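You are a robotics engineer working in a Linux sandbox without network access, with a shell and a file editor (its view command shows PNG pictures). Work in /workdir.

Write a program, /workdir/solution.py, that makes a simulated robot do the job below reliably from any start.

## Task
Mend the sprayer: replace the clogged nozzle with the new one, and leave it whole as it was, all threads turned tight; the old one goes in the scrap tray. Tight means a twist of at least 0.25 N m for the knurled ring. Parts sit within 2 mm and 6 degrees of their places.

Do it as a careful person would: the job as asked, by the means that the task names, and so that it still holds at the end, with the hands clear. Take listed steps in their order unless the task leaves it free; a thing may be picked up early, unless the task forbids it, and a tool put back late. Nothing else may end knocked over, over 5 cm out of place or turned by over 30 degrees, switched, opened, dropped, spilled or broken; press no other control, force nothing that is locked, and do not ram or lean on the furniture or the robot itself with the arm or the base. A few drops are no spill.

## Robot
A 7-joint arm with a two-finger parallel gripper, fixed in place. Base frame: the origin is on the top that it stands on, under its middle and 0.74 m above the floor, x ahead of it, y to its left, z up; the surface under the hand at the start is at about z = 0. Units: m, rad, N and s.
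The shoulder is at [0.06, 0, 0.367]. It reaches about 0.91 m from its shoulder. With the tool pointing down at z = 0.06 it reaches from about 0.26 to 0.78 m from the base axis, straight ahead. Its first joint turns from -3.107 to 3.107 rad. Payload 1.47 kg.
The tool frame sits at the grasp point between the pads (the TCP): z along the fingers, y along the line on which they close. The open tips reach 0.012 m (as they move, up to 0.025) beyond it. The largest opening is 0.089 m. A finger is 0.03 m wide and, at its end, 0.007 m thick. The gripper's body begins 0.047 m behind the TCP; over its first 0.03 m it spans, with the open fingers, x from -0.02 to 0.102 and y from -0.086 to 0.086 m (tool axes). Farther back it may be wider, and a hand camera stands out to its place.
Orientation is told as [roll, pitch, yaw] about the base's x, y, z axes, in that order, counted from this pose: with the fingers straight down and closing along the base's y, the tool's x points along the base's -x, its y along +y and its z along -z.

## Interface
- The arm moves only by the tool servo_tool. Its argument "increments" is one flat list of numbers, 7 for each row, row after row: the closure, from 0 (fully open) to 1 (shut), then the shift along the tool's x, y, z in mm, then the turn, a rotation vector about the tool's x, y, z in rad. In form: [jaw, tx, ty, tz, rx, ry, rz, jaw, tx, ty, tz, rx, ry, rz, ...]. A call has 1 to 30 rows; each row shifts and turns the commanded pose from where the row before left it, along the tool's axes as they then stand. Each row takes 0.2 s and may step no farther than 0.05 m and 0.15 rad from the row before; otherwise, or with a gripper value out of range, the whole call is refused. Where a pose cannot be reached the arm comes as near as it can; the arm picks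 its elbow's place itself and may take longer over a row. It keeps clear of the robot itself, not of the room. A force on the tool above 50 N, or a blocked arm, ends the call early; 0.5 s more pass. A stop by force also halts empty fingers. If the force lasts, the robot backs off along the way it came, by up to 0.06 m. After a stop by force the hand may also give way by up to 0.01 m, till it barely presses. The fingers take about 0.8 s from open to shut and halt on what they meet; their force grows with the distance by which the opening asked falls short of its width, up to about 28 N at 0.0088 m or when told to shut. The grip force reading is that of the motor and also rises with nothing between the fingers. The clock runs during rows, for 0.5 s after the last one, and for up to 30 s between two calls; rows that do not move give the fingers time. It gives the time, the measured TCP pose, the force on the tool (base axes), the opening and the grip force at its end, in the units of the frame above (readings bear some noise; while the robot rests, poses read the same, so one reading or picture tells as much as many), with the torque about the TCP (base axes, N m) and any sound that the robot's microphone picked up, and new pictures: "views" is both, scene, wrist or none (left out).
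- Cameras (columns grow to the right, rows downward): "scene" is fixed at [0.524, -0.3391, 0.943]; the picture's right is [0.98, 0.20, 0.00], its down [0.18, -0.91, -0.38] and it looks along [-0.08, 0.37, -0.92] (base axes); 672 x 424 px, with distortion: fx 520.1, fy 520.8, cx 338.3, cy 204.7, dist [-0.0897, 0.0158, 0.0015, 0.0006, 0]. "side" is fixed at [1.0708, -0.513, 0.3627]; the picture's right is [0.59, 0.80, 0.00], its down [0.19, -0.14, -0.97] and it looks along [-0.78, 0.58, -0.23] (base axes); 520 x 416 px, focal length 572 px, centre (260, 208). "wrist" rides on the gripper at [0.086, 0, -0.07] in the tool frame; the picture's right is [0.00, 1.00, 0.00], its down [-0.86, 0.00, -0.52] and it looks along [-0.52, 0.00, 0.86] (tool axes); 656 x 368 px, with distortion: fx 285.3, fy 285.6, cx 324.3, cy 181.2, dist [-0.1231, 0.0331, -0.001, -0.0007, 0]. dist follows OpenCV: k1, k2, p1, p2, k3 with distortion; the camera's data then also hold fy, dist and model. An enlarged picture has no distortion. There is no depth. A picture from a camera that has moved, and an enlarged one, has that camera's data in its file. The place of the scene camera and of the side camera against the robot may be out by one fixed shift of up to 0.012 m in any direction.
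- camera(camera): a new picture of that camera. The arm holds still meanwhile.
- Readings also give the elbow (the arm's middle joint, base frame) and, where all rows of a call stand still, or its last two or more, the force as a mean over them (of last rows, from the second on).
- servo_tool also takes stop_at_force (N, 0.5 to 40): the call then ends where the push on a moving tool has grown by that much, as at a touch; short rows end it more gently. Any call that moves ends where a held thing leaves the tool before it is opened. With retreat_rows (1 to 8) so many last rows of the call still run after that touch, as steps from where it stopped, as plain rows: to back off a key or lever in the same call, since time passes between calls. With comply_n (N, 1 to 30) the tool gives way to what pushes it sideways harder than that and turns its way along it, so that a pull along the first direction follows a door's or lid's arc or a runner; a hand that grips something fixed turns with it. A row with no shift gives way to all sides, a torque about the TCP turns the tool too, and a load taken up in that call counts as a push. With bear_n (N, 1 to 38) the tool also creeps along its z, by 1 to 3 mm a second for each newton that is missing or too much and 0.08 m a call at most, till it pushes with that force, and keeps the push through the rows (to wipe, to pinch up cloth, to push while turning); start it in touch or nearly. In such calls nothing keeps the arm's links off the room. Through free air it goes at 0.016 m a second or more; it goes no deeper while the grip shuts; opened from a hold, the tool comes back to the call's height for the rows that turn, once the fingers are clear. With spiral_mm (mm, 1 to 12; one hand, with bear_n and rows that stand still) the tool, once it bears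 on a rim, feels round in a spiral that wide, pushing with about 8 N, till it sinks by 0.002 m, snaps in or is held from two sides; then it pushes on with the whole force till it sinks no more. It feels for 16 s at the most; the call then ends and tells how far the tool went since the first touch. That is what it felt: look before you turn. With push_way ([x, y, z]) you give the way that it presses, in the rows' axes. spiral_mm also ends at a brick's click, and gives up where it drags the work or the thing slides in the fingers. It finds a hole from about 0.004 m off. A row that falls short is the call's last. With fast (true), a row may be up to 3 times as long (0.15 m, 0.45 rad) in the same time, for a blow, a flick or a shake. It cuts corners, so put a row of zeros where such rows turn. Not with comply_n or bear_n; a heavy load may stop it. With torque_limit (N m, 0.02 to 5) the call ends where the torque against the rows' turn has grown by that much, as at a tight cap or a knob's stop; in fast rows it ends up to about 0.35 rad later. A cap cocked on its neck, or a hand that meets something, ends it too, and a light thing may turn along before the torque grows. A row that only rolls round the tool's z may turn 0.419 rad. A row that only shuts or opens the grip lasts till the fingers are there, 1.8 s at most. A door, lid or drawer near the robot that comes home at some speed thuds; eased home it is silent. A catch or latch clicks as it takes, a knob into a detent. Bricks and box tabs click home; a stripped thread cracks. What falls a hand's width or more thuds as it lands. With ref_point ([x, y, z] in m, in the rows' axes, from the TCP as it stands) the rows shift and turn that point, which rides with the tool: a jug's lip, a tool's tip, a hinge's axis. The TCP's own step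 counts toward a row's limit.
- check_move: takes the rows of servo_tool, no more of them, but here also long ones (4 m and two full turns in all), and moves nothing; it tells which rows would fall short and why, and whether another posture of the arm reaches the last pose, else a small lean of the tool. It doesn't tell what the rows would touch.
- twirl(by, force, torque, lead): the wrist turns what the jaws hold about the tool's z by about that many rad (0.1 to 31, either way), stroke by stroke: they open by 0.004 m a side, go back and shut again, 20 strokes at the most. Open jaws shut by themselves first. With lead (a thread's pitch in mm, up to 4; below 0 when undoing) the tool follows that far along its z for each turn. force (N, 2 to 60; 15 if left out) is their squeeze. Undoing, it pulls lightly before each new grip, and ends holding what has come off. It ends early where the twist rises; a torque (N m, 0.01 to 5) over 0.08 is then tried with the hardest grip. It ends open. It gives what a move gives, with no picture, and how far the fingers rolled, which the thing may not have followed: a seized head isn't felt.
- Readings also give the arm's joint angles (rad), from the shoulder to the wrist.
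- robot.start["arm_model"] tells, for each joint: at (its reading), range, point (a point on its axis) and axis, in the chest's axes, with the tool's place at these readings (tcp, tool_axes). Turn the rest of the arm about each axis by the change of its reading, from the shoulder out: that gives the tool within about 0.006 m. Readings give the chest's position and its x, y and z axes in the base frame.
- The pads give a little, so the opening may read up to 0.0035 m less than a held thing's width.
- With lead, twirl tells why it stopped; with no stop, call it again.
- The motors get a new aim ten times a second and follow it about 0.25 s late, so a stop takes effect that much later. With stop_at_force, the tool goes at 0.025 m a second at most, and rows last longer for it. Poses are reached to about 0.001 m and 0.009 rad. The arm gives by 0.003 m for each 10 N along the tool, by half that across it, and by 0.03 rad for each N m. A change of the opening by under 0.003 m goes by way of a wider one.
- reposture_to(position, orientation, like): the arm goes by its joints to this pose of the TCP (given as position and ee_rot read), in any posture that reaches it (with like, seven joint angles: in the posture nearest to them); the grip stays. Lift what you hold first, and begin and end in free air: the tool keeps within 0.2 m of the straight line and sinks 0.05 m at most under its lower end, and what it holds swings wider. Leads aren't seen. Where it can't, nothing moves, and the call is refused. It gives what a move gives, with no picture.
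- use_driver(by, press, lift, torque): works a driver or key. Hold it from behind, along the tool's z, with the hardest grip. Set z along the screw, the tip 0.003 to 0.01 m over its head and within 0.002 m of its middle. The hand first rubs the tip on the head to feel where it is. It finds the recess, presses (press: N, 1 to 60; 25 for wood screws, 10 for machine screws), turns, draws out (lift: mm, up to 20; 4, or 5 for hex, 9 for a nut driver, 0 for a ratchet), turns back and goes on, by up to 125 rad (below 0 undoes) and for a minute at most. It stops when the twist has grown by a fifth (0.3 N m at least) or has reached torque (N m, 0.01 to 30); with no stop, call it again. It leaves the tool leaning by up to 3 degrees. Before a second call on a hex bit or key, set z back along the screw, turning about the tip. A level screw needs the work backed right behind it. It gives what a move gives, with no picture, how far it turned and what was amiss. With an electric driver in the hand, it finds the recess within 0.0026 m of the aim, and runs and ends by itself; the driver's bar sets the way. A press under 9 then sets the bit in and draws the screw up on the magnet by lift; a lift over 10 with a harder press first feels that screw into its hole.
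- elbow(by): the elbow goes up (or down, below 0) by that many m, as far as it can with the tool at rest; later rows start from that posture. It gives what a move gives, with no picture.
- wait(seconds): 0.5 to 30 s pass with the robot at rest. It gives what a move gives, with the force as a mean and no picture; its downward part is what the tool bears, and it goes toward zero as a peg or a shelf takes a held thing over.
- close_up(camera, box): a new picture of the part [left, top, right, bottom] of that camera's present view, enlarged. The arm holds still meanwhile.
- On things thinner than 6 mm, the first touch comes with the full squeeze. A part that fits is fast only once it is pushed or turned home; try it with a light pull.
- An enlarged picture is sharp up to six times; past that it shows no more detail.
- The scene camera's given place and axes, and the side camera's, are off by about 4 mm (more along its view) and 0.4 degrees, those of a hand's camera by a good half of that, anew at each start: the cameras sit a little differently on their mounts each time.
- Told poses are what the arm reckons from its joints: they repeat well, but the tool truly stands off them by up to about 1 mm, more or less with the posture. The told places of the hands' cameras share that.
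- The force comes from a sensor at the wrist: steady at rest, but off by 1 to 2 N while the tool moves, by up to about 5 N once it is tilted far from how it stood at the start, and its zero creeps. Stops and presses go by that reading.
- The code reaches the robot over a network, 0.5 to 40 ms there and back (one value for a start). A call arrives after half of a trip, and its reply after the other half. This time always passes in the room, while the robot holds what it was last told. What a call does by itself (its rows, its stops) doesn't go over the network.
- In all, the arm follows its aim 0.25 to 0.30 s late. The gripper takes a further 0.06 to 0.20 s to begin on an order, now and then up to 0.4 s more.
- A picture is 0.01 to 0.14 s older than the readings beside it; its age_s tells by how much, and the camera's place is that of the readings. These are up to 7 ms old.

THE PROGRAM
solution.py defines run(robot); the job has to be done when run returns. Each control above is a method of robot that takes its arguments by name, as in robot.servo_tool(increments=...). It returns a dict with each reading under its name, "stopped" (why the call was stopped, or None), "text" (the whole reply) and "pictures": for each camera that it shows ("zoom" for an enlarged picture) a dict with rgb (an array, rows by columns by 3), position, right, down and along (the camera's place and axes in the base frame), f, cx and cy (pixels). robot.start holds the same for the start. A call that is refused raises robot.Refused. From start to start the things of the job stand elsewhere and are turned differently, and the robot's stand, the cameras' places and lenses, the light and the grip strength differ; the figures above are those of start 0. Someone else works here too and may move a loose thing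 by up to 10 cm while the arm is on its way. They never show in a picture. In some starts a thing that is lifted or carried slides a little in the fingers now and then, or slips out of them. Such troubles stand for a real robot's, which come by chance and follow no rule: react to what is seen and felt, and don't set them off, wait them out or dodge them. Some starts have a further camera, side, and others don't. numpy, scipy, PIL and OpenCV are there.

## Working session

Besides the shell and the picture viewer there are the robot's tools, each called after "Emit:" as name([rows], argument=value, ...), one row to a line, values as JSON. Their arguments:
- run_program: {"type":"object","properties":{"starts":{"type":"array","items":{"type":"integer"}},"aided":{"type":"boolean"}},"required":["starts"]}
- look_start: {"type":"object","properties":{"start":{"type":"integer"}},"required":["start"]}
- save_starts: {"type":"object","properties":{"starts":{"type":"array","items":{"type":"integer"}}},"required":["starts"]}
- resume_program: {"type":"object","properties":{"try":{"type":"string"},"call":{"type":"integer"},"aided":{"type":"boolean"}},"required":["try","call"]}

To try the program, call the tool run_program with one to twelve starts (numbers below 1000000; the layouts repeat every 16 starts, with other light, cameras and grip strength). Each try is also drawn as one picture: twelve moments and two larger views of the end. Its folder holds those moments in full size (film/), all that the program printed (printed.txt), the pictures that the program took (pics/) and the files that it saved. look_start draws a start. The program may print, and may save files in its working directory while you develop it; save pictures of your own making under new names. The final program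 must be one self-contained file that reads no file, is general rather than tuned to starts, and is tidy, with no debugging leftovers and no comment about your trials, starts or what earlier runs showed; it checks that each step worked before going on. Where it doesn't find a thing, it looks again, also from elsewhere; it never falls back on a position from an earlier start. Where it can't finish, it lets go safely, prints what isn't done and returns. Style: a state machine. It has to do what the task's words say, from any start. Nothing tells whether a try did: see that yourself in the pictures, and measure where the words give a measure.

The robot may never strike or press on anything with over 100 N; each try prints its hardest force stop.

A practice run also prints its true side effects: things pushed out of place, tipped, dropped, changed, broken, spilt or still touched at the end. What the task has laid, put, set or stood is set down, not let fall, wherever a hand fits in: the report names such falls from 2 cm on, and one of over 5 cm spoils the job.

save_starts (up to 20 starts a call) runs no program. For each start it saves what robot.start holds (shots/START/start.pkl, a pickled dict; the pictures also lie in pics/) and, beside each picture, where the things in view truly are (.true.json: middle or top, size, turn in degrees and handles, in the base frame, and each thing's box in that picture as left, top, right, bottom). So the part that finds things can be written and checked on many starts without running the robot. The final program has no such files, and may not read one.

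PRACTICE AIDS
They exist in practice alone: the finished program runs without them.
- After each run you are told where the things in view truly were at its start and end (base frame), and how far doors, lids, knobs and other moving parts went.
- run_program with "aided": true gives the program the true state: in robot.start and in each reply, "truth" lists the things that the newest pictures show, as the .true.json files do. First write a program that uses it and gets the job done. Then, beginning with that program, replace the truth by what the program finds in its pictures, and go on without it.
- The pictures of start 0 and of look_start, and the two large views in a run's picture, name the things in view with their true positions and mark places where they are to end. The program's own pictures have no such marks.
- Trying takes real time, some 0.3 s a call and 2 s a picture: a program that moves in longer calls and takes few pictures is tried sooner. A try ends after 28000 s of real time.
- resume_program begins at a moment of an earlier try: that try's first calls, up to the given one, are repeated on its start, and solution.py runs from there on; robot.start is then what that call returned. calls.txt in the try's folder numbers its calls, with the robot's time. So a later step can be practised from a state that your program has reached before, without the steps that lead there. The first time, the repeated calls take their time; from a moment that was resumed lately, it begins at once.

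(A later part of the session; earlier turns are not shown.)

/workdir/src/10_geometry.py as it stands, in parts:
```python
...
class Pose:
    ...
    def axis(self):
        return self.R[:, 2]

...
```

```bash
cd /workdir
mkdir -p keep; cp -r src keep/src_018; sed -n '/== look new nozzle/,/== fit new/p' runs/018_start1/log.txt | cut -c1-200 | grep -v 'pic v'
```

```text
== look new nozzle fitted call 144
      #146 servo11  t335 p[0.4617, 0.2328, 0.106] r[0.0, 0.0, -2.62] F[0.1, 0.4, 0.0] T0.0 op 0.0596/0.0 j7 -0.50   
   recognise new nozzle sup 0.69 col 0.81 tilt 104 0.5s
      #149 servo11  t339 p[0.4648, 0.233, 0.096] r[0.0, 0.0, 2.412] F[-0.2, 0.3, -0.2] T-0.01 op 0.0596/0.1 j7 0.60   
   recognise new nozzle sup 0.75 col 0.88 tilt 104 0.0s
   measured new nozzle [464.9 212.6  15.1] tilt 103.8 yaw -79.9 err [0.6 0.1 0.1] true 175.0 104
== grip new nozzle fitted call 150
      #152 servo3  t341 p[0.4647, 0.233, 0.096] r[0.0, 0.0, 2.412] F[0.1, 0.7, 0.0] T0.0 op 0.0336/0.0 j7 0.60   
      #153 servo9  t343 p[0.4655, 0.2067, 0.0887] r[0.005, -0.264, 1.588] F[-0.1, 0.8, -0.1] T0.0 op 0.0336/0.0 j7 1.00   
      #154 servo17 {'stop_at_force': 6} t347 p[0.465, 0.2224, 0.0301] r[-0.004, -0.262, 1.592] F[0.2, 0.6, -0.1] T0.01 op 0.0336/0.2 j7 0.91   
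      #155 servo2  t348 p[0.465, 0.2224, 0.0301] r[-0.004, -0.262, 1.592] F[0.1, 0.4, -0.1] T0.0 op 0.0336/0.1 j7 0.91   
   recognise new nozzle sup 0.83 col 0.92 tilt 104 0.0s
   in hand: expected [-5.1  0.3 22.1] seen off [ 1.7 -0.4 -1.8] [0.  0.7 0. ] true off [0.1 0.6 0.1]
      #157 servo3  t350 p[0.4649, 0.2224, 0.0301] r[-0.003, -0.262, 1.583] F[-0.1, 0.4, -0.1] T0.01 op 0.022/27.4 j7 0.91   
== lift new nozzle fitted call 157
      #158 servo16 {'stop_at_force': 12} t353 p[0.4649, 0.2221, 0.0903] r[-0.003, -0.262, 1.583] F[-0.2, 0.7, -0.9] T-0.01 op 0.022/27.8 j7 1.04   
== carry new nozzle fitted call 158
      #160 servo30  t360 p[0.4152, -0.1633, 0.0899] r[0.024, -0.241, -2.498] F[0.5, 0.6, -0.1] T0.0 op 0.022/27.8 j7 -1.38   
      #161 servo3  t361 p[0.4086, -0.173, 0.0895] r[-0.003, -0.26, -2.424] F[0.3, 1.0, -0.6] T0.01 op 0.022/28.1 j7 -1.45   
   recognise new nozzle sup 0.75 col 0.85 tilt 105 0.0s
   in hand: expected [-5.1  0.  22.1] seen off [ 1.7  0.1 -1.8] [-0.3  1.  -0.6] true off [ 0.3 -1.1  0.4]
== put_down new nozzle fitted call 162
      #163 servo13 {'stop_at_force': 5} t365 p[0.4087, -0.173, 0.0411] r[-0.003, -0.26, -2.424] F[0.1, 0.9, -0.4] T0.01 op 0.022/27.8 j7 -1.51   
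      #164 servo18 {'stop_at_force': 2.5} t368 p[0.4083, -0.1732, 0.03] r[-0.002, -0.26, -2.424] F[0.5, 0.6, 0.1] T0.01 op 0.022/27.5 j7 -1.52  stopped in row 12: the force on the tool changed by as m
      #165 servo3  t369 p[0.4083, -0.1732, 0.03] r[-0.002, -0.26, -2.424] F[0.1, 0.6, 0.2] T0.0 op 0.0344/0.0 j7 -1.52   
      #166 servo5  t371 p[0.4198, -0.1634, 0.0879] r[-0.002, -0.26, -2.424] F[0.3, 0.9, -0.2] T0.01 op 0.0344/0.1 j7 -1.41   
== look new nozzle fitted call 166
      #168 servo5  t372 p[0.4, -0.1803, 0.0955] r[0.0, -0.002, -2.375] F[0.0, 0.8, -0.1] T-0.01 op 0.0344/0.2 j7 -1.80   
      #169 servo3  t374 p[0.4, -0.1805, 0.0954] r[0.0, -0.002, -2.375] F[0.0, 0.5, 0.0] T-0.01 op 0.0604/0.0 j7 -1.80   
   recognise new nozzle sup 0.72 col 0.90 tilt 104 0.5s
      #172 servo11  t377 p[0.4036, -0.1826, 0.0952] r[-0.002, 0.004, 2.653] F[-0.1, 0.6, -0.4] T-0.01 op 0.0604/0.0 j7 -0.70   
   recognise new nozzle sup 0.76 col 0.86 tilt 104 0.0s
   measured new nozzle [ 419.3 -170.9   15.5] tilt 103.9 yaw 40.0 err [ 0.9 -1.   0.4] true -55.0 104
== grip new nozzle fitted call 173
      #175 servo3  t379 p[0.4035, -0.1826, 0.0951] r[-0.002, 0.004, 2.655] F[0.0, 0.5, -0.2] T-0.01 op 0.0336/0.0 j7 -0.71   
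      #176 servo16  t383 p[0.3542, -0.2191, 0.0577] r[-0.005, 1.051, -2.51] F[0.2, -0.1, 0.5] T0.03 op 0.0336/0.1 j7 -3.03   
      #177 servo17 {'stop_at_force': 6} t387 p[0.3964, -0.1883, 0.0278] r[-0.005, 1.051, -2.51] F[-0.3, 0.2, 0.4] T-0.05 op 0.0332/0.1 j7 -3.03   
      #178 servo2  t388 p[0.3963, -0.1882, 0.0278] r[-0.005, 1.051, -2.51] F[-0.3, 0.1, 0.6] T-0.03 op 0.0332/0.0 j7 -3.03   
   recognise new nozzle sup 0.66 col 0.71 tilt 104 0.1s
   in hand: expected [-10.9  -0.2  15.9] seen off [-0.3 -0.4 -1.1] [-0.3  0.1  0.3] true off [-0.4 -1.4  0.1]
      #180 servo3  t390 p[0.3964, -0.1881, 0.0278] r[0.009, 1.045, -2.498] F[-0.4, 0.2, 0.3] T-0.06 op 0.022/27.7 j7 -3.04   
== lift new nozzle fitted call 180
      #181 servo16 {'stop_at_force': 12} t393 p[0.3964, -0.1873, 0.088] r[0.009, 1.045, -2.499] F[0.1, 0.3, -0.1] T-0.03 op 0.022/28.1 j7 -2.94   
== carry new nozzle fitted call 181
      #183 servo15  t398 p[0.4136, -0.1682, 0.0908] r[0.002, -0.675, -2.429] F[0.4, 1.5, -0.6] T0.07 op 0.022/27.8 j7 -1.17   
   recognise new nozzle sup 0.67 col 0.56 tilt 5 0.0s
   in hand: expected [-10.9   0.   15.9] seen off [-0.2 -0.1 -1.1] [-0.2  0.1  0.2] true off [-0.7 -0.6 -0.4]
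== put_down new nozzle fitted call 184
      #185 servo13 {'stop_at_force': 5} t401 p[0.4141, -0.1677, 0.0433] r[0.0, -0.675, -2.429] F[0.5, 1.2, -0.6] T0.04 op 0.022/27.7 j7 -1.16   
      #186 servo18 {'stop_at_force': 2.5} t404 p[0.4142, -0.1674, 0.0292] r[0.0, -0.675, -2.429] F[0.4, 1.5, 0.1] T0.06 op 0.022/27.7 j7 -1.15  stopped in row 15: the force on the tool changed by as m
      #187 servo3  t406 p[0.4142, -0.1674, 0.0291] r[0.0, -0.675, -2.429] F[0.7, 1.0, -0.4] T0.02 op 0.0344/0.1 j7 -1.15   
      #188 servo5  t407 p[0.4424, -0.1427, 0.0757] r[0.0, -0.675, -2.429] F[0.4, 1.0, -0.1] T0.04 op 0.0344/0.0 j7 -1.10   
== look new nozzle fitted call 188
      #190 servo9  t410 p[0.4002, -0.1799, 0.1089] r[-0.004, -0.002, -2.693] F[0.3, 0.9, -0.1] T-0.01 op 0.0344/0.0 j7 -1.51   
      #191 servo3  t411 p[0.4002, -0.1799, 0.1088] r[-0.004, -0.002, -2.693] F[0.3, 0.6, -0.1] T-0.02 op 0.0604/0.1 j7 -1.51   
   recognise new nozzle sup 0.82 col 0.97 tilt 0 0.7s
      #194 servo11  t415 p[0.4013, -0.1787, 0.1079] r[0.002, -0.002, 2.351] F[0.1, 0.7, -0.3] T-0.01 op 0.0604/0.0 j7 -0.42   
   recognise new nozzle sup 0.79 col 0.97 tilt 0 0.1s
   measured new nozzle [ 401.6 -178.8    0.4] tilt 0.0 yaw -139.9 err [ 0.6 -0.8  0.5] true -45.0 0
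== grip new nozzle fitted call 195
      #197 servo3  t417 p[0.4013, -0.1787, 0.1079] r[0.002, -0.002, 2.351] F[0.1, 0.6, -0.3] T-0.01 op 0.0264/0.1 j7 -0.42   
      #198 servo3  t419 p[0.402, -0.1787, 0.1061] r[0.002, -0.003, 2.272] F[0.1, 0.8, -0.3] T-0.01 op 0.0264/0.0 j7 -0.35   
      #199 servo17 {'stop_at_force': 6} t422 p[0.4018, -0.1787, 0.0452] r[0.002, -0.003, 2.272] F[0.2, 0.6, -0.3] T-0.01 op 0.0264/0.0 j7 -0.49   
      #200 servo2  t424 p[0.4018, -0.1786, 0.0453] r[0.002, -0.003, 2.272] F[0.3, 0.6, -0.4] T0.0 op 0.0264/0.0 j7 -0.49   
   recognise new nozzle sup 0.80 col 0.86 tilt 0 0.0s
   in hand: expected [ 0.1  0.2 23.8] seen off [ 0.2 -0.1 -0.6] [-0.  -0.3 -0. ] true off [-1.   0.   0.5]
      #202 servo3  t425 p[0.4018, -0.1787, 0.0453] r[0.002, -0.003, 2.272] F[0.0, 0.4, -0.4] T0.0 op 0.014/28.3 j7 -0.49   
== lift new nozzle fitted call 202
      #203 servo16 {'stop_at_force': 12} t429 p[0.4013, -0.1787, 0.1054] r[0.002, -0.003, 2.272] F[0.0, 0.8, -0.7] T0.0 op 0.014/27.4 j7 -0.35   
== carry new nozzle fitted call 203
      #205 servo15  t433 p[0.326, 0.0752, 0.1897] r[0.0, 0.0, 3.14] F[0.1, 0.8, -0.4] T-0.01 op 0.014/27.7 j7 -0.41   
   recognise new nozzle sup 0.70 col 0.73 tilt 0 0.1s
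   in hand: expected [ 0.1 -0.  23.8] seen off [ 0.4  0.  -0.9] [ 0.  -0.4 -0. ] true off [-1.1  0.2 -0.1]
== fit new nozzle fitted call 206
== look new nozzle fitted call 213
      #215 servo3  t445 p[0.3268, 0.0752, 0.1926] r[-0.002, 0.0, 3.102] F[0.2, 0.9, -0.2] T-0.01 op 0.0264/0.1 j7 -0.37   
      #216 servo3  t447 p[0.3268, 0.0752, 0.1925] r[-0.002, 0.0, 3.102] F[0.1, 0.9, -0.1] T-0.01 op 0.0596/0.0 j7 -0.37   
   recognise new nozzle sup 0.77 col 0.96 tilt 0 0.0s
      #219 servo11  t450 p[0.3266, 0.0749, 0.1924] r[0.0, 0.0, 1.848] F[-0.2, 0.9, -0.3] T-0.01 op 0.0596/0.0 j7 0.89   
   recognise new nozzle sup 0.82 col 0.95 tilt 0 0.1s
   measured new nozzle [326.   74.7  86.1] tilt 0.0 yaw -89.7 err [ 1.  -0.3  0.2] true 5.0 0
== look baffle ring fitted call 220
      #222 servo10  t453 p[0.4607, 0.0598, 0.0901] r[0.002, 0.003, 1.731] F[0.0, 0.8, -0.2] T0.0 op 0.0596/0.1 j7 0.81   
   recognise baffle ring sup 0.82 col 0.85 tilt 1 0.0s
      #225 servo11  t456 p[0.4599, 0.0602, 0.0896] r[0.005, 0.003, 2.978] F[0.2, 0.8, -0.4] T-0.01 op 0.0596/0.1 j7 -0.31   
   recognise baffle ring sup 0.80 col 0.83 tilt 1 0.0s
   measured baffle ring [460.1  60.    0.1] tilt 0.0 yaw 161.9 err [ 1.1 -1.   0.1] true -18.0 0
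== grip baffle ring fitted call 226
      #228 servo3  t458 p[0.4599, 0.0602, 0.0895] r[0.005, 0.003, 2.978] F[-0.1, 0.5, -0.3] T-0.01 op 0.0424/0.1 j7 -0.31   
      #229 servo3  t459 p[0.4604, 0.0599, 0.0868] r[0.0, 0.003, 3.091] F[0.2, 0.7, -0.2] T-0.01 op 0.0424/0.0 j7 -0.42   
      #230 servo16 {'stop_at_force': 6} t463 p[0.4599, 0.0598, 0.0263] r[0.0, 0.003, 3.091] F[-0.3, 0.8, -0.2] T-0.01 op 0.0424/0.1 j7 -0.59   
      #231 servo2  t464 p[0.4599, 0.06, 0.0265] r[0.0, 0.003, 3.091] F[0.0, 0.7, -0.2] T-0.01 op 0.0424/0.2 j7 -0.59   
   recognise baffle ring sup 0.75 col 0.70 tilt 0 0.1s
   in hand: expected [ 0.1 -0.  21.4] seen off [-0.8  0.3  0.2] [-0.1  0.1 -0. ] true off [-1.1 -0.9  0.1]
      #233 servo3  t466 p[0.4599, 0.06, 0.0264] r[0.0, 0.003, 3.091] F[-0.1, 0.8, -0.2] T-0.01 op 0.0288/28.0 j7 -0.59   
== lift baffle ring fitted call 233
      #234 servo16 {'stop_at_force': 12} t470 p[0.4603, 0.0605, 0.0862] r[0.0, 0.003, 3.091] F[0.0, 0.8, -0.2] T-0.01 op 0.0288/27.9 j7 -0.41   
== carry baffle ring fitted call 234
      #236 servo10  t472 p[0.3261, 0.0754, 0.1914] r[0.0, -0.002, -3.14] F[0.2, 0.8, -0.4] T-0.01 op 0.0288/28.0 j7 -0.29   
   recognise baffle ring sup 0.74 col 0.77 tilt 1 0.0s
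   in hand: expected [ 0.1  0.  21.4] seen off [-1.   0.1  0.4] [ 0.1 -1.2  0. ] true off [-1.2  0.4  0. ]
== fit baffle ring fitted call 237
      #238 servo11 {'stop_at_force': 5} t475 p[0.3262, 0.0754, 0.1534] r[0.002, -0.002, -3.14] F[0.0, 0.7, -0.4] T0.0 op 0.0288/27.4 j7 -0.30   
      #239 servo2  t476 p[0.326, 0.0751, 0.1532] r[0.002, 0.004, -3.135] F[-0.1, 0.8, -0.3] T0.0 op 0.0288/27.0 j7 -0.30   
      #240 servo14 {'stop_at_force': 4} t480 p[0.3262, 0.0754, 0.1304] r[0.002, 0.004, -3.135] F[0.2, 0.8, 0.0] T-0.01 op 0.0288/27.1 j7 -0.29  stopped in row 14: the force on the tool changed by as m
      #241 servo3  t481 p[0.3263, 0.0753, 0.1303] r[0.002, 0.004, -3.135] F[0.1, 0.8, -0.2] T0.0 op 0.0424/0.0 j7 -0.29   
      #242 servo4  t482 p[0.3253, 0.076, 0.1905] r[0.002, 0.004, -3.133] F[0.1, 0.6, -0.4] T-0.01 op 0.0424/0.1 j7 -0.29   
== look baffle ring fitted call 242
      #244 servo3  t484 p[0.3271, 0.0753, 0.1941] r[0.002, -0.003, 3.103] F[0.2, 0.7, -0.4] T-0.01 op 0.0424/0.0 j7 -0.25   
      #245 servo3  t485 p[0.327, 0.0754, 0.194] r[0.002, -0.003, 3.103] F[0.0, 0.8, -0.1] T-0.01 op 0.0604/0.0 j7 -0.25   
   recognise baffle ring sup 0.86 col 0.73 tilt 1 0.0s
      #248 servo11  t488 p[0.3261, 0.075, 0.1935] r[-0.004, -0.005, 1.855] F[-0.2, 0.8, -0.3] T0.0 op 0.0604/0.0 j7 0.88   
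   recognise baffle ring sup 0.81 col 0.73 tilt 1 0.0s
   measured baffle ring [326.1  75.4 103.7] tilt 0.0 yaw 165.1 err [ 1.1  0.4 -0.3] true -14.0 0
== look air cap fitted call 249
      #251 servo10  t492 p[0.3196, 0.201, 0.0978] r[-0.002, -0.002, 2.236] F[0.3, 0.5, -0.3] T0.0 op 0.0604/0.0 j7 0.71   
   recognise air cap sup 0.75 col 0.95 tilt 0 0.4s
      #254 servo11  t495 p[0.3197, 0.2011, 0.0986] r[-0.002, 0.0, -2.796] F[0.1, 0.5, -0.3] T-0.01 op 0.0604/0.1 j7 -0.42   
   recognise air cap sup 0.79 col 0.94 tilt 0 0.2s
   measured air cap [319.7 201.   -0. ] tilt 0.0 yaw -157.4 err [ 0.7 -0.   0.1] true 22.0 0
== grip air cap fitted call 255
      #257 servo3  t497 p[0.3198, 0.201, 0.0986] r[-0.002, 0.0, -2.797] F[0.0, 0.7, -0.5] T-0.01 op 0.0372/0.1 j7 -0.41   
      #258 servo3  t498 p[0.3194, 0.2008, 0.0905] r[-0.002, -0.002, -2.748] F[0.0, 0.3, -0.1] T0.0 op 0.0372/0.1 j7 -0.49   
      #259 servo16 {'stop_at_force': 6} t502 p[0.3197, 0.2006, 0.0307] r[0.0, -0.002, -2.748] F[0.1, 0.4, -0.5] T0.0 op 0.0372/0.2 j7 -0.74   
      #260 servo2  t503 p[0.3197, 0.2006, 0.0308] r[0.0, -0.002, -2.748] F[0.2, 0.6, -0.3] T0.01 op 0.0372/0.0 j7 -0.74   
   recognise air cap sup 0.76 col 0.89 tilt 0 0.5s
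   in hand: expected [ 0.1 -0.4 17.7] seen off [ 0.4  0.  -0.7] [-0.1 -0.2  0.2] true off [-0.6 -0.3  0.1]
      #262 servo3  t505 p[0.3197, 0.2005, 0.0308] r[0.0, -0.002, -2.748] F[0.1, 0.6, -0.2] T0.0 op 0.0248/28.0 j7 -0.74   
== lift air cap fitted call 262
      #263 servo16 {'stop_at_force': 12} t509 p[0.3189, 0.201, 0.091] r[-0.002, -0.002, -2.746] F[0.3, 0.3, -0.5] T-0.01 op 0.0248/28.3 j7 -0.48   
== carry air cap fitted call 263
      #265 servo10  t512 p[0.3255, 0.0752, 0.2047] r[-0.002, 0.0, -3.138] F[0.1, 0.8, -0.5] T0.0 op 0.0248/27.8 j7 -0.30   
   recognise air cap sup 0.75 col 0.89 tilt 1 0.5s
   in hand: expected [ 0.1  0.  17.7] seen off [ 0.4  0.1 -0.6] [-0.5 -0.6  0.3] true off [-0.6  0.2  0. ]
== fit air cap fitted call 266
      #267 servo13 {'stop_at_force': 5} t516 p[0.3256, 0.0751, 0.1579] r[-0.002, -0.002, -3.136] F[-0.1, 0.8, -0.5] T-0.01 op 0.0248/27.7 j7 -0.32   
      #268 servo2  t516 p[0.3258, 0.0751, 0.1581] r[-0.002, -0.002, -3.136] F[0.1, 0.8, -0.5] T-0.01 op 0.0248/28.3 j7 -0.32   
      #269 servo9 {'stop_at_force': 4} t519 p[0.3257, 0.0747, 0.1448] r[-0.002, 0.0, -3.136] F[0.2, 0.6, 0.0] T-0.01 op 0.0248/27.6 j7 -0.33  stopped in row 9: the force on the tool changed by as much
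      #270 servo3  t520 p[0.3257, 0.0747, 0.1448] r[-0.002, -0.002, -3.136] F[-0.1, 1.0, -0.1] T-0.01 op 0.0368/0.0 j7 -0.33   
      #271 servo4  t522 p[0.3252, 0.0749, 0.205] r[-0.002, 0.0, -3.136] F[-0.4, 0.4, -0.6] T-0.01 op 0.0368/0.1 j7 -0.31   
== look air cap fitted call 271
      #273 servo3  t523 p[0.326, 0.0746, 0.2123] r[0.0, 0.002, 3.105] F[0.0, 0.2, -0.3] T-0.01 op 0.0368/0.1 j7 -0.27   
      #274 servo3  t524 p[0.326, 0.0746, 0.2123] r[0.0, 0.002, 3.105] F[0.0, 0.4, -0.1] T-0.01 op 0.06/0.1 j7 -0.27   
   recognise air cap sup 0.81 col 0.94 tilt 0 0.2s
      #277 servo11  t527 p[0.3263, 0.0749, 0.2126] r[-0.002, 0.002, -1.93] F[0.1, 0.5, -0.1] T-0.01 op 0.06/0.1 j7 -1.38   
   recognise air cap sup 0.68 col 0.96 tilt 0 0.4s
   measured air cap [326.2  74.8 114.3] tilt 0.0 yaw 179.5 err [ 1.1 -0.2  0.5] true 0.0 0
== look knurled ring fitted call 278
      #280 servo10  t531 p[0.3409, -0.0613, 0.101] r[-0.002, -0.004, -2.417] F[0.3, 0.4, -0.1] T0.0 op 0.06/0.1 j7 -0.94   
   recognise knurled ring sup 0.65 col 0.47 tilt 1 0.1s
      #283 servo11  t534 p[0.3403, -0.0603, 0.1006] r[-0.001, 0.004, 2.614] F[0.2, 0.5, -0.5] T0.0 op 0.06/0.0 j7 0.28   
   recognise knurled ring sup 0.68 col 0.49 tilt 0 0.0s
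   measured knurled ring [341.1 -60.4   0.2] tilt 0.0 yaw -109.9 err [ 1.1 -0.4 -0.3] true 59.0 0
== grip knurled ring fitted call 284
      #286 servo3  t536 p[0.3407, -0.0606, 0.095] r[0.002, -0.002, 2.532] F[0.0, 0.3, -0.1] T0.01 op 0.06/0.0 j7 0.56   
      #287 servo3  t537 p[0.3406, -0.0606, 0.0949] r[0.002, -0.002, 2.532] F[0.0, 0.4, -0.3] T0.0 op 0.0568/0.0 j7 0.56   
      #288 servo17 {'stop_at_force': 6} t541 p[0.3409, -0.0607, 0.0344] r[0.004, -0.002, 2.532] F[-0.1, 0.7, -0.2] T0.0 op 0.0568/0.2 j7 1.39   
      #289 servo2  t542 p[0.3409, -0.0607, 0.0344] r[0.004, -0.002, 2.532] F[0.1, 0.5, -0.3] T-0.01 op 0.0568/0.0 j7 1.40   
   recognise knurled ring sup 0.79 col 0.40 tilt 0 0.1s
   in hand: expected [ 0.  -0.5 18.7] seen off [ 0.1  0.2 -0.5] [-0.  -0.1 -0. ] true off [-1.1  0.3 -0.3]
      #291 servo3  t544 p[0.3408, -0.0606, 0.0343] r[0.002, -0.002, 2.532] F[-0.7, 0.8, 1.7] T-0.01 op 0.0448/28.1 j7 1.40   
== lift knurled ring fitted call 291
      #292 servo16 {'stop_at_force': 12} t548 p[0.3408, -0.0606, 0.0941] r[0.002, -0.002, 2.532] F[0.0, 0.7, -1.4] T0.0 op 0.0448/28.1 j7 0.78   
== carry knurled ring fitted call 292
      #294 servo10  t550 p[0.3254, 0.0749, 0.1912] r[0.005, 0.004, -3.136] F[-0.1, 0.7, -1.6] T-0.01 op 0.0448/27.4 j7 0.71   
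   recognise knurled ring sup 0.76 col 0.53 tilt 0 0.1s
   in hand: expected [ 0.  -0.  18.7] seen off [ 0.3  0.1 -0.7] [-0.1 -0.3 -0. ] true off [-0.5 -0.2  0.5]
== fit knurled ring fitted call 295
      #296 servo13 {'stop_at_force': 5} t554 p[0.3255, 0.0744, 0.1443] r[0.005, 0.004, -3.138] F[0.3, 0.7, -1.3] T0.0 op 0.0448/27.8 j7 0.68   
      #297 servo2  t555 p[0.3257, 0.0743, 0.1441] r[0.007, -0.005, -3.14] F[0.2, 0.8, -1.2] T0.0 op 0.0448/27.3 j7 0.67   
      #298 servo9 {'stop_at_force': 4} t557 p[0.3257, 0.0747, 0.1307] r[0.005, -0.005, -3.14] F[0.3, 0.2, -0.1] T-0.01 op 0.0448/27.6 j7 0.64  stopped in row 9: the force on the tool changed by as muc
      #299 servo3  t559 p[0.3257, 0.0747, 0.1307] r[0.005, -0.005, -3.14] F[0.3, 0.4, -0.2] T-0.01 op 0.0564/0.0 j7 0.64   
      #300 servo4  t560 p[0.3257, 0.0745, 0.1909] r[0.005, -0.005, -3.14] F[0.1, 0.4, -0.3] T0.0 op 0.0564/0.0 j7 0.69   
== look knurled ring fitted call 300
      #302 servo3  t561 p[0.3263, 0.0746, 0.1976] r[0.003, -0.005, 3.103] F[0.3, 0.9, -0.5] T0.0 op 0.0564/0.1 j7 0.72   
      #303 servo3  t562 p[0.3263, 0.0746, 0.1975] r[0.003, -0.005, 3.103] F[0.0, 0.9, -0.4] T0.0 op 0.0604/0.1 j7 0.72   
   recognise knurled ring sup 0.83 col 0.52 tilt 0 0.1s
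      #306 servo11  t566 p[0.3261, 0.0745, 0.1968] r[-0.002, 0.002, -1.934] F[0.0, 0.6, -0.2] T0.0 op 0.0604/0.1 j7 -0.36   
   recognise knurled ring sup 0.86 col 0.52 tilt 0 0.1s
   measured knurled ring [325.8  74.5  96.3] tilt 0.0 yaw -74.8 err [ 0.8 -0.5 -0.2] true 94.0 0
== tighten   call 307
      #309 servo4  t568 p[0.3258, 0.0744, 0.1906] r[-0.002, 0.0, -2.089] F[0.3, 0.6, -0.2] T0.0 op 0.0604/0.0 j7 -0.21   
      #310 servo3  t569 p[0.3258, 0.0744, 0.1906] r[-0.002, 0.0, -2.089] F[0.5, 0.7, -0.4] T0.0 op 0.0564/0.2 j7 -0.21   
      #311 servo16 {'stop_at_force': 6} t573 p[0.3263, 0.0747, 0.1305] r[0.0, 0.0, -2.089] F[0.4, 0.5, -0.2] T-0.01 op 0.0564/0.1 j7 -0.23   
      #312 servo2  t574 p[0.3265, 0.0747, 0.1306] r[0.0, 0.0, -2.089] F[0.4, 0.7, -0.2] T-0.01 op 0.0564/0.1 j7 -0.22   
      #313 servo2  t574 p[0.3253, 0.0749, 0.1309] r[0.0, 0.0, -2.089] F[0.3, 0.4, -0.4] T-0.01 op 0.0564/0.0 j7 -0.22   
   recognise knurled ring sup 0.83 col 0.35 tilt 0 0.1s
   in hand: expected [-0.1  0.6 19.1] seen off [ 0.1  0.  -0.6] [-0.1  0.   0. ] true off [ 0.  -0.9 -0.2]
      #315 twirl {'by': 31, 'force': 20, 'lead': 1.5, 'torque': 0.4} t639 p[0.3255, 0.0745, 0.126] r[0.002, -0.003, 0.873] F[0.2, 0.7, -0.6] T0.0 op 0.0668/0.0 j7 2.45 19.024  
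      #316 twirl {'by': 31, 'force': 20, 'lead': 1.5, 'torque': 0.4} t665 p[0.3256, 0.0747, 0.1257] r[-0.002, 0.0, 1.428] F[-0.2, 0.8, -0.6] T-0.01 op 0.0668/0.1 j7 1.91 2.967 the twist at the wrist r
      #317 servo3  t667 p[0.3258, 0.0752, 0.1255] r[-0.002, 0.0, 1.428] F[0.2, 0.7, -0.3] T-0.01 op 0.0604/0.1 j7 1.91   
      #318 servo4  t668 p[0.3258, 0.0751, 0.1858] r[-0.003, 0.0, 1.428] F[0.5, 0.7, -0.4] T-0.01 op 0.0604/0.1 j7 1.88   
== check_top   call 318
      #320 servo6  t670 p[0.3258, 0.0745, 0.1918] r[-0.003, 0.0, 1.854] F[0.2, 0.6, -0.5] T-0.01 op 0.0604/0.1 j7 1.49   
   recognise knurled ring sup 0.82 col 0.50 tilt 0 0.1s
      #323 servo11  t673 p[0.3259, 0.0747, 0.1913] r[-0.002, 0.002, 3.105] F[-0.1, 0.8, -0.7] T-0.01 op 0.0604/0.1 j7 0.35   
   recognise knurled ring sup 0.82 col 0.45 tilt 0 0.1s
   measured knurled ring [325.6  74.6  90.9] tilt 0.0 yaw -74.8 err [ 0.6 -0.4  0.4] true -108.0 0
      #326 servo3  t675 p[0.3265, 0.0747, 0.2125] r[-0.002, 0.002, 3.105] F[0.4, 0.6, -0.6] T-0.01 op 0.0604/0.1 j7 0.35   
   recognise air cap sup 0.80 col 0.65 tilt 0 0.3s
      #329 servo11  t678 p[0.3253, 0.0747, 0.212] r[0.002, 0.002, -1.927] F[0.0, 0.8, -0.6] T-0.01 op 0.0604/0.0 j7 -0.75   
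   recognise air cap sup 0.68 col 0.65 tilt 0 0.3s
   measured air cap [325.8  74.6 113.8] tilt 0.0 yaw 179.5 err [ 0.7 -0.4 -0. ] true 0.0 0
== check_scrap   call 330
      #331 servo12  t682 p[0.6062, 0.0337, 0.2004] r[0.002, 0.002, -1.881] F[0.2, 0.6, -0.2] T-0.01 op 0.0604/0.1 j7 -1.38   
      #332 servo3  t684 p[0.6063, 0.0338, 0.2005] r[0.002, 0.002, -1.881] F[0.2, 0.8, -0.5] T-0.01 op 0.0888/0.0 j7 -1.38   
      #335 servo3  t685 p[0.6063, 0.0338, 0.2005] r[0.002, 0.002, -1.881] F[0.0, 0.6, -0.6] T-0.01 op 0.06/0.0 j7 -1.38   
      #336 servo6  t687 p[0.6062, 0.0345, 0.1097] r[-0.002, -0.002, -1.824] F[0.1, 0.5, -0.3] T0.0 op 0.06/0.0 j7 -1.49   
   recognise clogged nozzle sup 0.84 col 0.89 tilt 0 0.0s
      #339 servo11  t690 p[0.606, 0.0352, 0.1111] r[0.0, 0.0, -3.079] F[0.3, 0.5, -0.3] T-0.01 op 0.06/0.1 j7 -0.39   
   recognise clogged nozzle sup 0.86 col 0.85 tilt 0 0.1s
   measured clogged nozzle [606.1  34.2   3.9] tilt 0.0 yaw -45.1 err [ 1.1 -0.8  0. ] true 135.0 0
== finish   call 340
      #341 servo9  t693 p[0.6061, 0.0351, 0.2607] r[0.0, 0.0, -3.077] F[0.0, 0.5, -0.4] T-0.01 op 0.06/0.1 j7 -0.25   
The sprayer is mended.
! end: moves left 0 tight True tightenings 1 pics 78
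```

```bash
cd /workdir; for s in 11 3 13; do echo "-- $s"; grep -B3 -A1 '^! #' runs/018_start$s/log.txt | cut -c1-200; done; grep -h twirl runs/018_start3/log.txt | cut -c1-220
```

```text
-- 11
      #214 pic v051 carry baffle ring
   recognise baffle ring sup 0.67 col 0.80 tilt 1 0.5s
   in hand: expected [-0.1  0.  21.1] seen off [-1.2 -0.2 -3.5] [ 0.3 -1.4 -0. ] true off [ 0.5 -0.8 -4.4]
! #214 carry baffle ring: Trouble('the baffle ring has slid in the fingers')
Trouble: the baffle ring has slid in the fingers.
-- 3
      #48 pic v016 carry knurled ring
   recognise knurled ring sup 0.75 col 0.38 tilt 0 0.5s
   in hand: expected [-0.3  0.  18.7] seen off [ 0.1 -0.2  3.2] [-0.  -0.1  0. ] true off [ 0.2 -0.1  3.8]
! #48 carry knurled ring: Trouble('the knurled ring has slid in the fingers')
Trouble: the knurled ring has slid in the fingers.
-- 13
      #47 pic v016 carry knurled ring
   recognise knurled ring sup 0.82 col 0.40 tilt 1 0.5s
   in hand: expected [-0.   0.  18.3] seen off [-0.5  0.1  3.8] [ 0.  -0.9  0. ] true off [-0.4 -0.3  5. ]
! #47 carry knurled ring: Trouble('the knurled ring has slid in the fingers')
Trouble: the knurled ring has slid in the fingers.
--
      #246 servo2  t456 p[0.3793, -0.1607, 0.0341] r[0.002, 0.002, -2.032] F[0.8, -0.4, 0.6] T0.0 op 0.057/0.1 j7 -1.87   
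      #247 pic v059 grip knurled ring
   recognise knurled ring None 0.5s
! #247 not seen between fingers
! #247 grip knurled ring: Trouble('the knurled ring has moved')
Trouble: the knurled ring has moved.
      #42 twirl {'by': -31, 'force': 20, 'lead': -1.5} t138 p[0.3751, 0.1247, 0.1291] r[-0.01, 0.01, -0.173] F[0.2, 0.3, 0.2] T0.01 op 0.0676/0.1 j7 -2.58 -15.551  
      #43 twirl {'by': -31, 'force': 20, 'lead': -1.5} t200 p[0.3759, 0.1248, 0.1319] r[-0.001, 0.007, -0.176] F[0.2, 0.5, 0.1] T0.01 op 0.0668/0.0 j7 -2.59 -12.566  
      #44 twirl {'by': -31, 'force': 20, 'lead': -1.5} t251 p[0.3746, 0.1254, 0.1392] r[-0.006, 0.005, -0.173] F[0.4, 0.3, -1.1] T0.02 op 0.0447/27.7 j7 -2.59 -7.348 it has come off its thread and is still held 
      #278 twirl {'by': 31, 'force': 20, 'lead': 1.5, 'torque': 0.4} t635 p[0.3765, 0.1252, 0.1267] r[0.002, -0.003, 0.85] F[0.0, 0.2, -0.3] T0.01 op 0.0676/0.0 j7 2.69 17.977  
      #279 twirl {'by': 31, 'force': 20, 'lead': 1.5, 'torque': 0.4} t672 p[0.3748, 0.1248, 0.1256] r[-0.002, 0.015, -2.814] F[-0.2, 0.1, -0.1] T0.01 op 0.0668/0.2 j7 0.06 4.573 the twist at the wrist rose to the torque 
```

```bash
cd /workdir; ls; wc -l src/*; cat dev/build.sh
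```

```text
__pycache__
dev
keep
pics
runs
shots
solution.py
src
start0
   25 src/00_head.py
  193 src/10_geometry.py
  127 src/20_models.py
  263 src/30_vision.py
  176 src/40_arm.py
  274 src/50_bench.py
  188 src/60_scout.py
  324 src/70_job.py
 1570 total
#!/bin/bash
# usage: dev/build.sh [dev files...]  -> solution.py
cd /workdir; cat src/*.py "$@" > solution.py; python3 -m py_compile solution.py && wc -l solution.py
```

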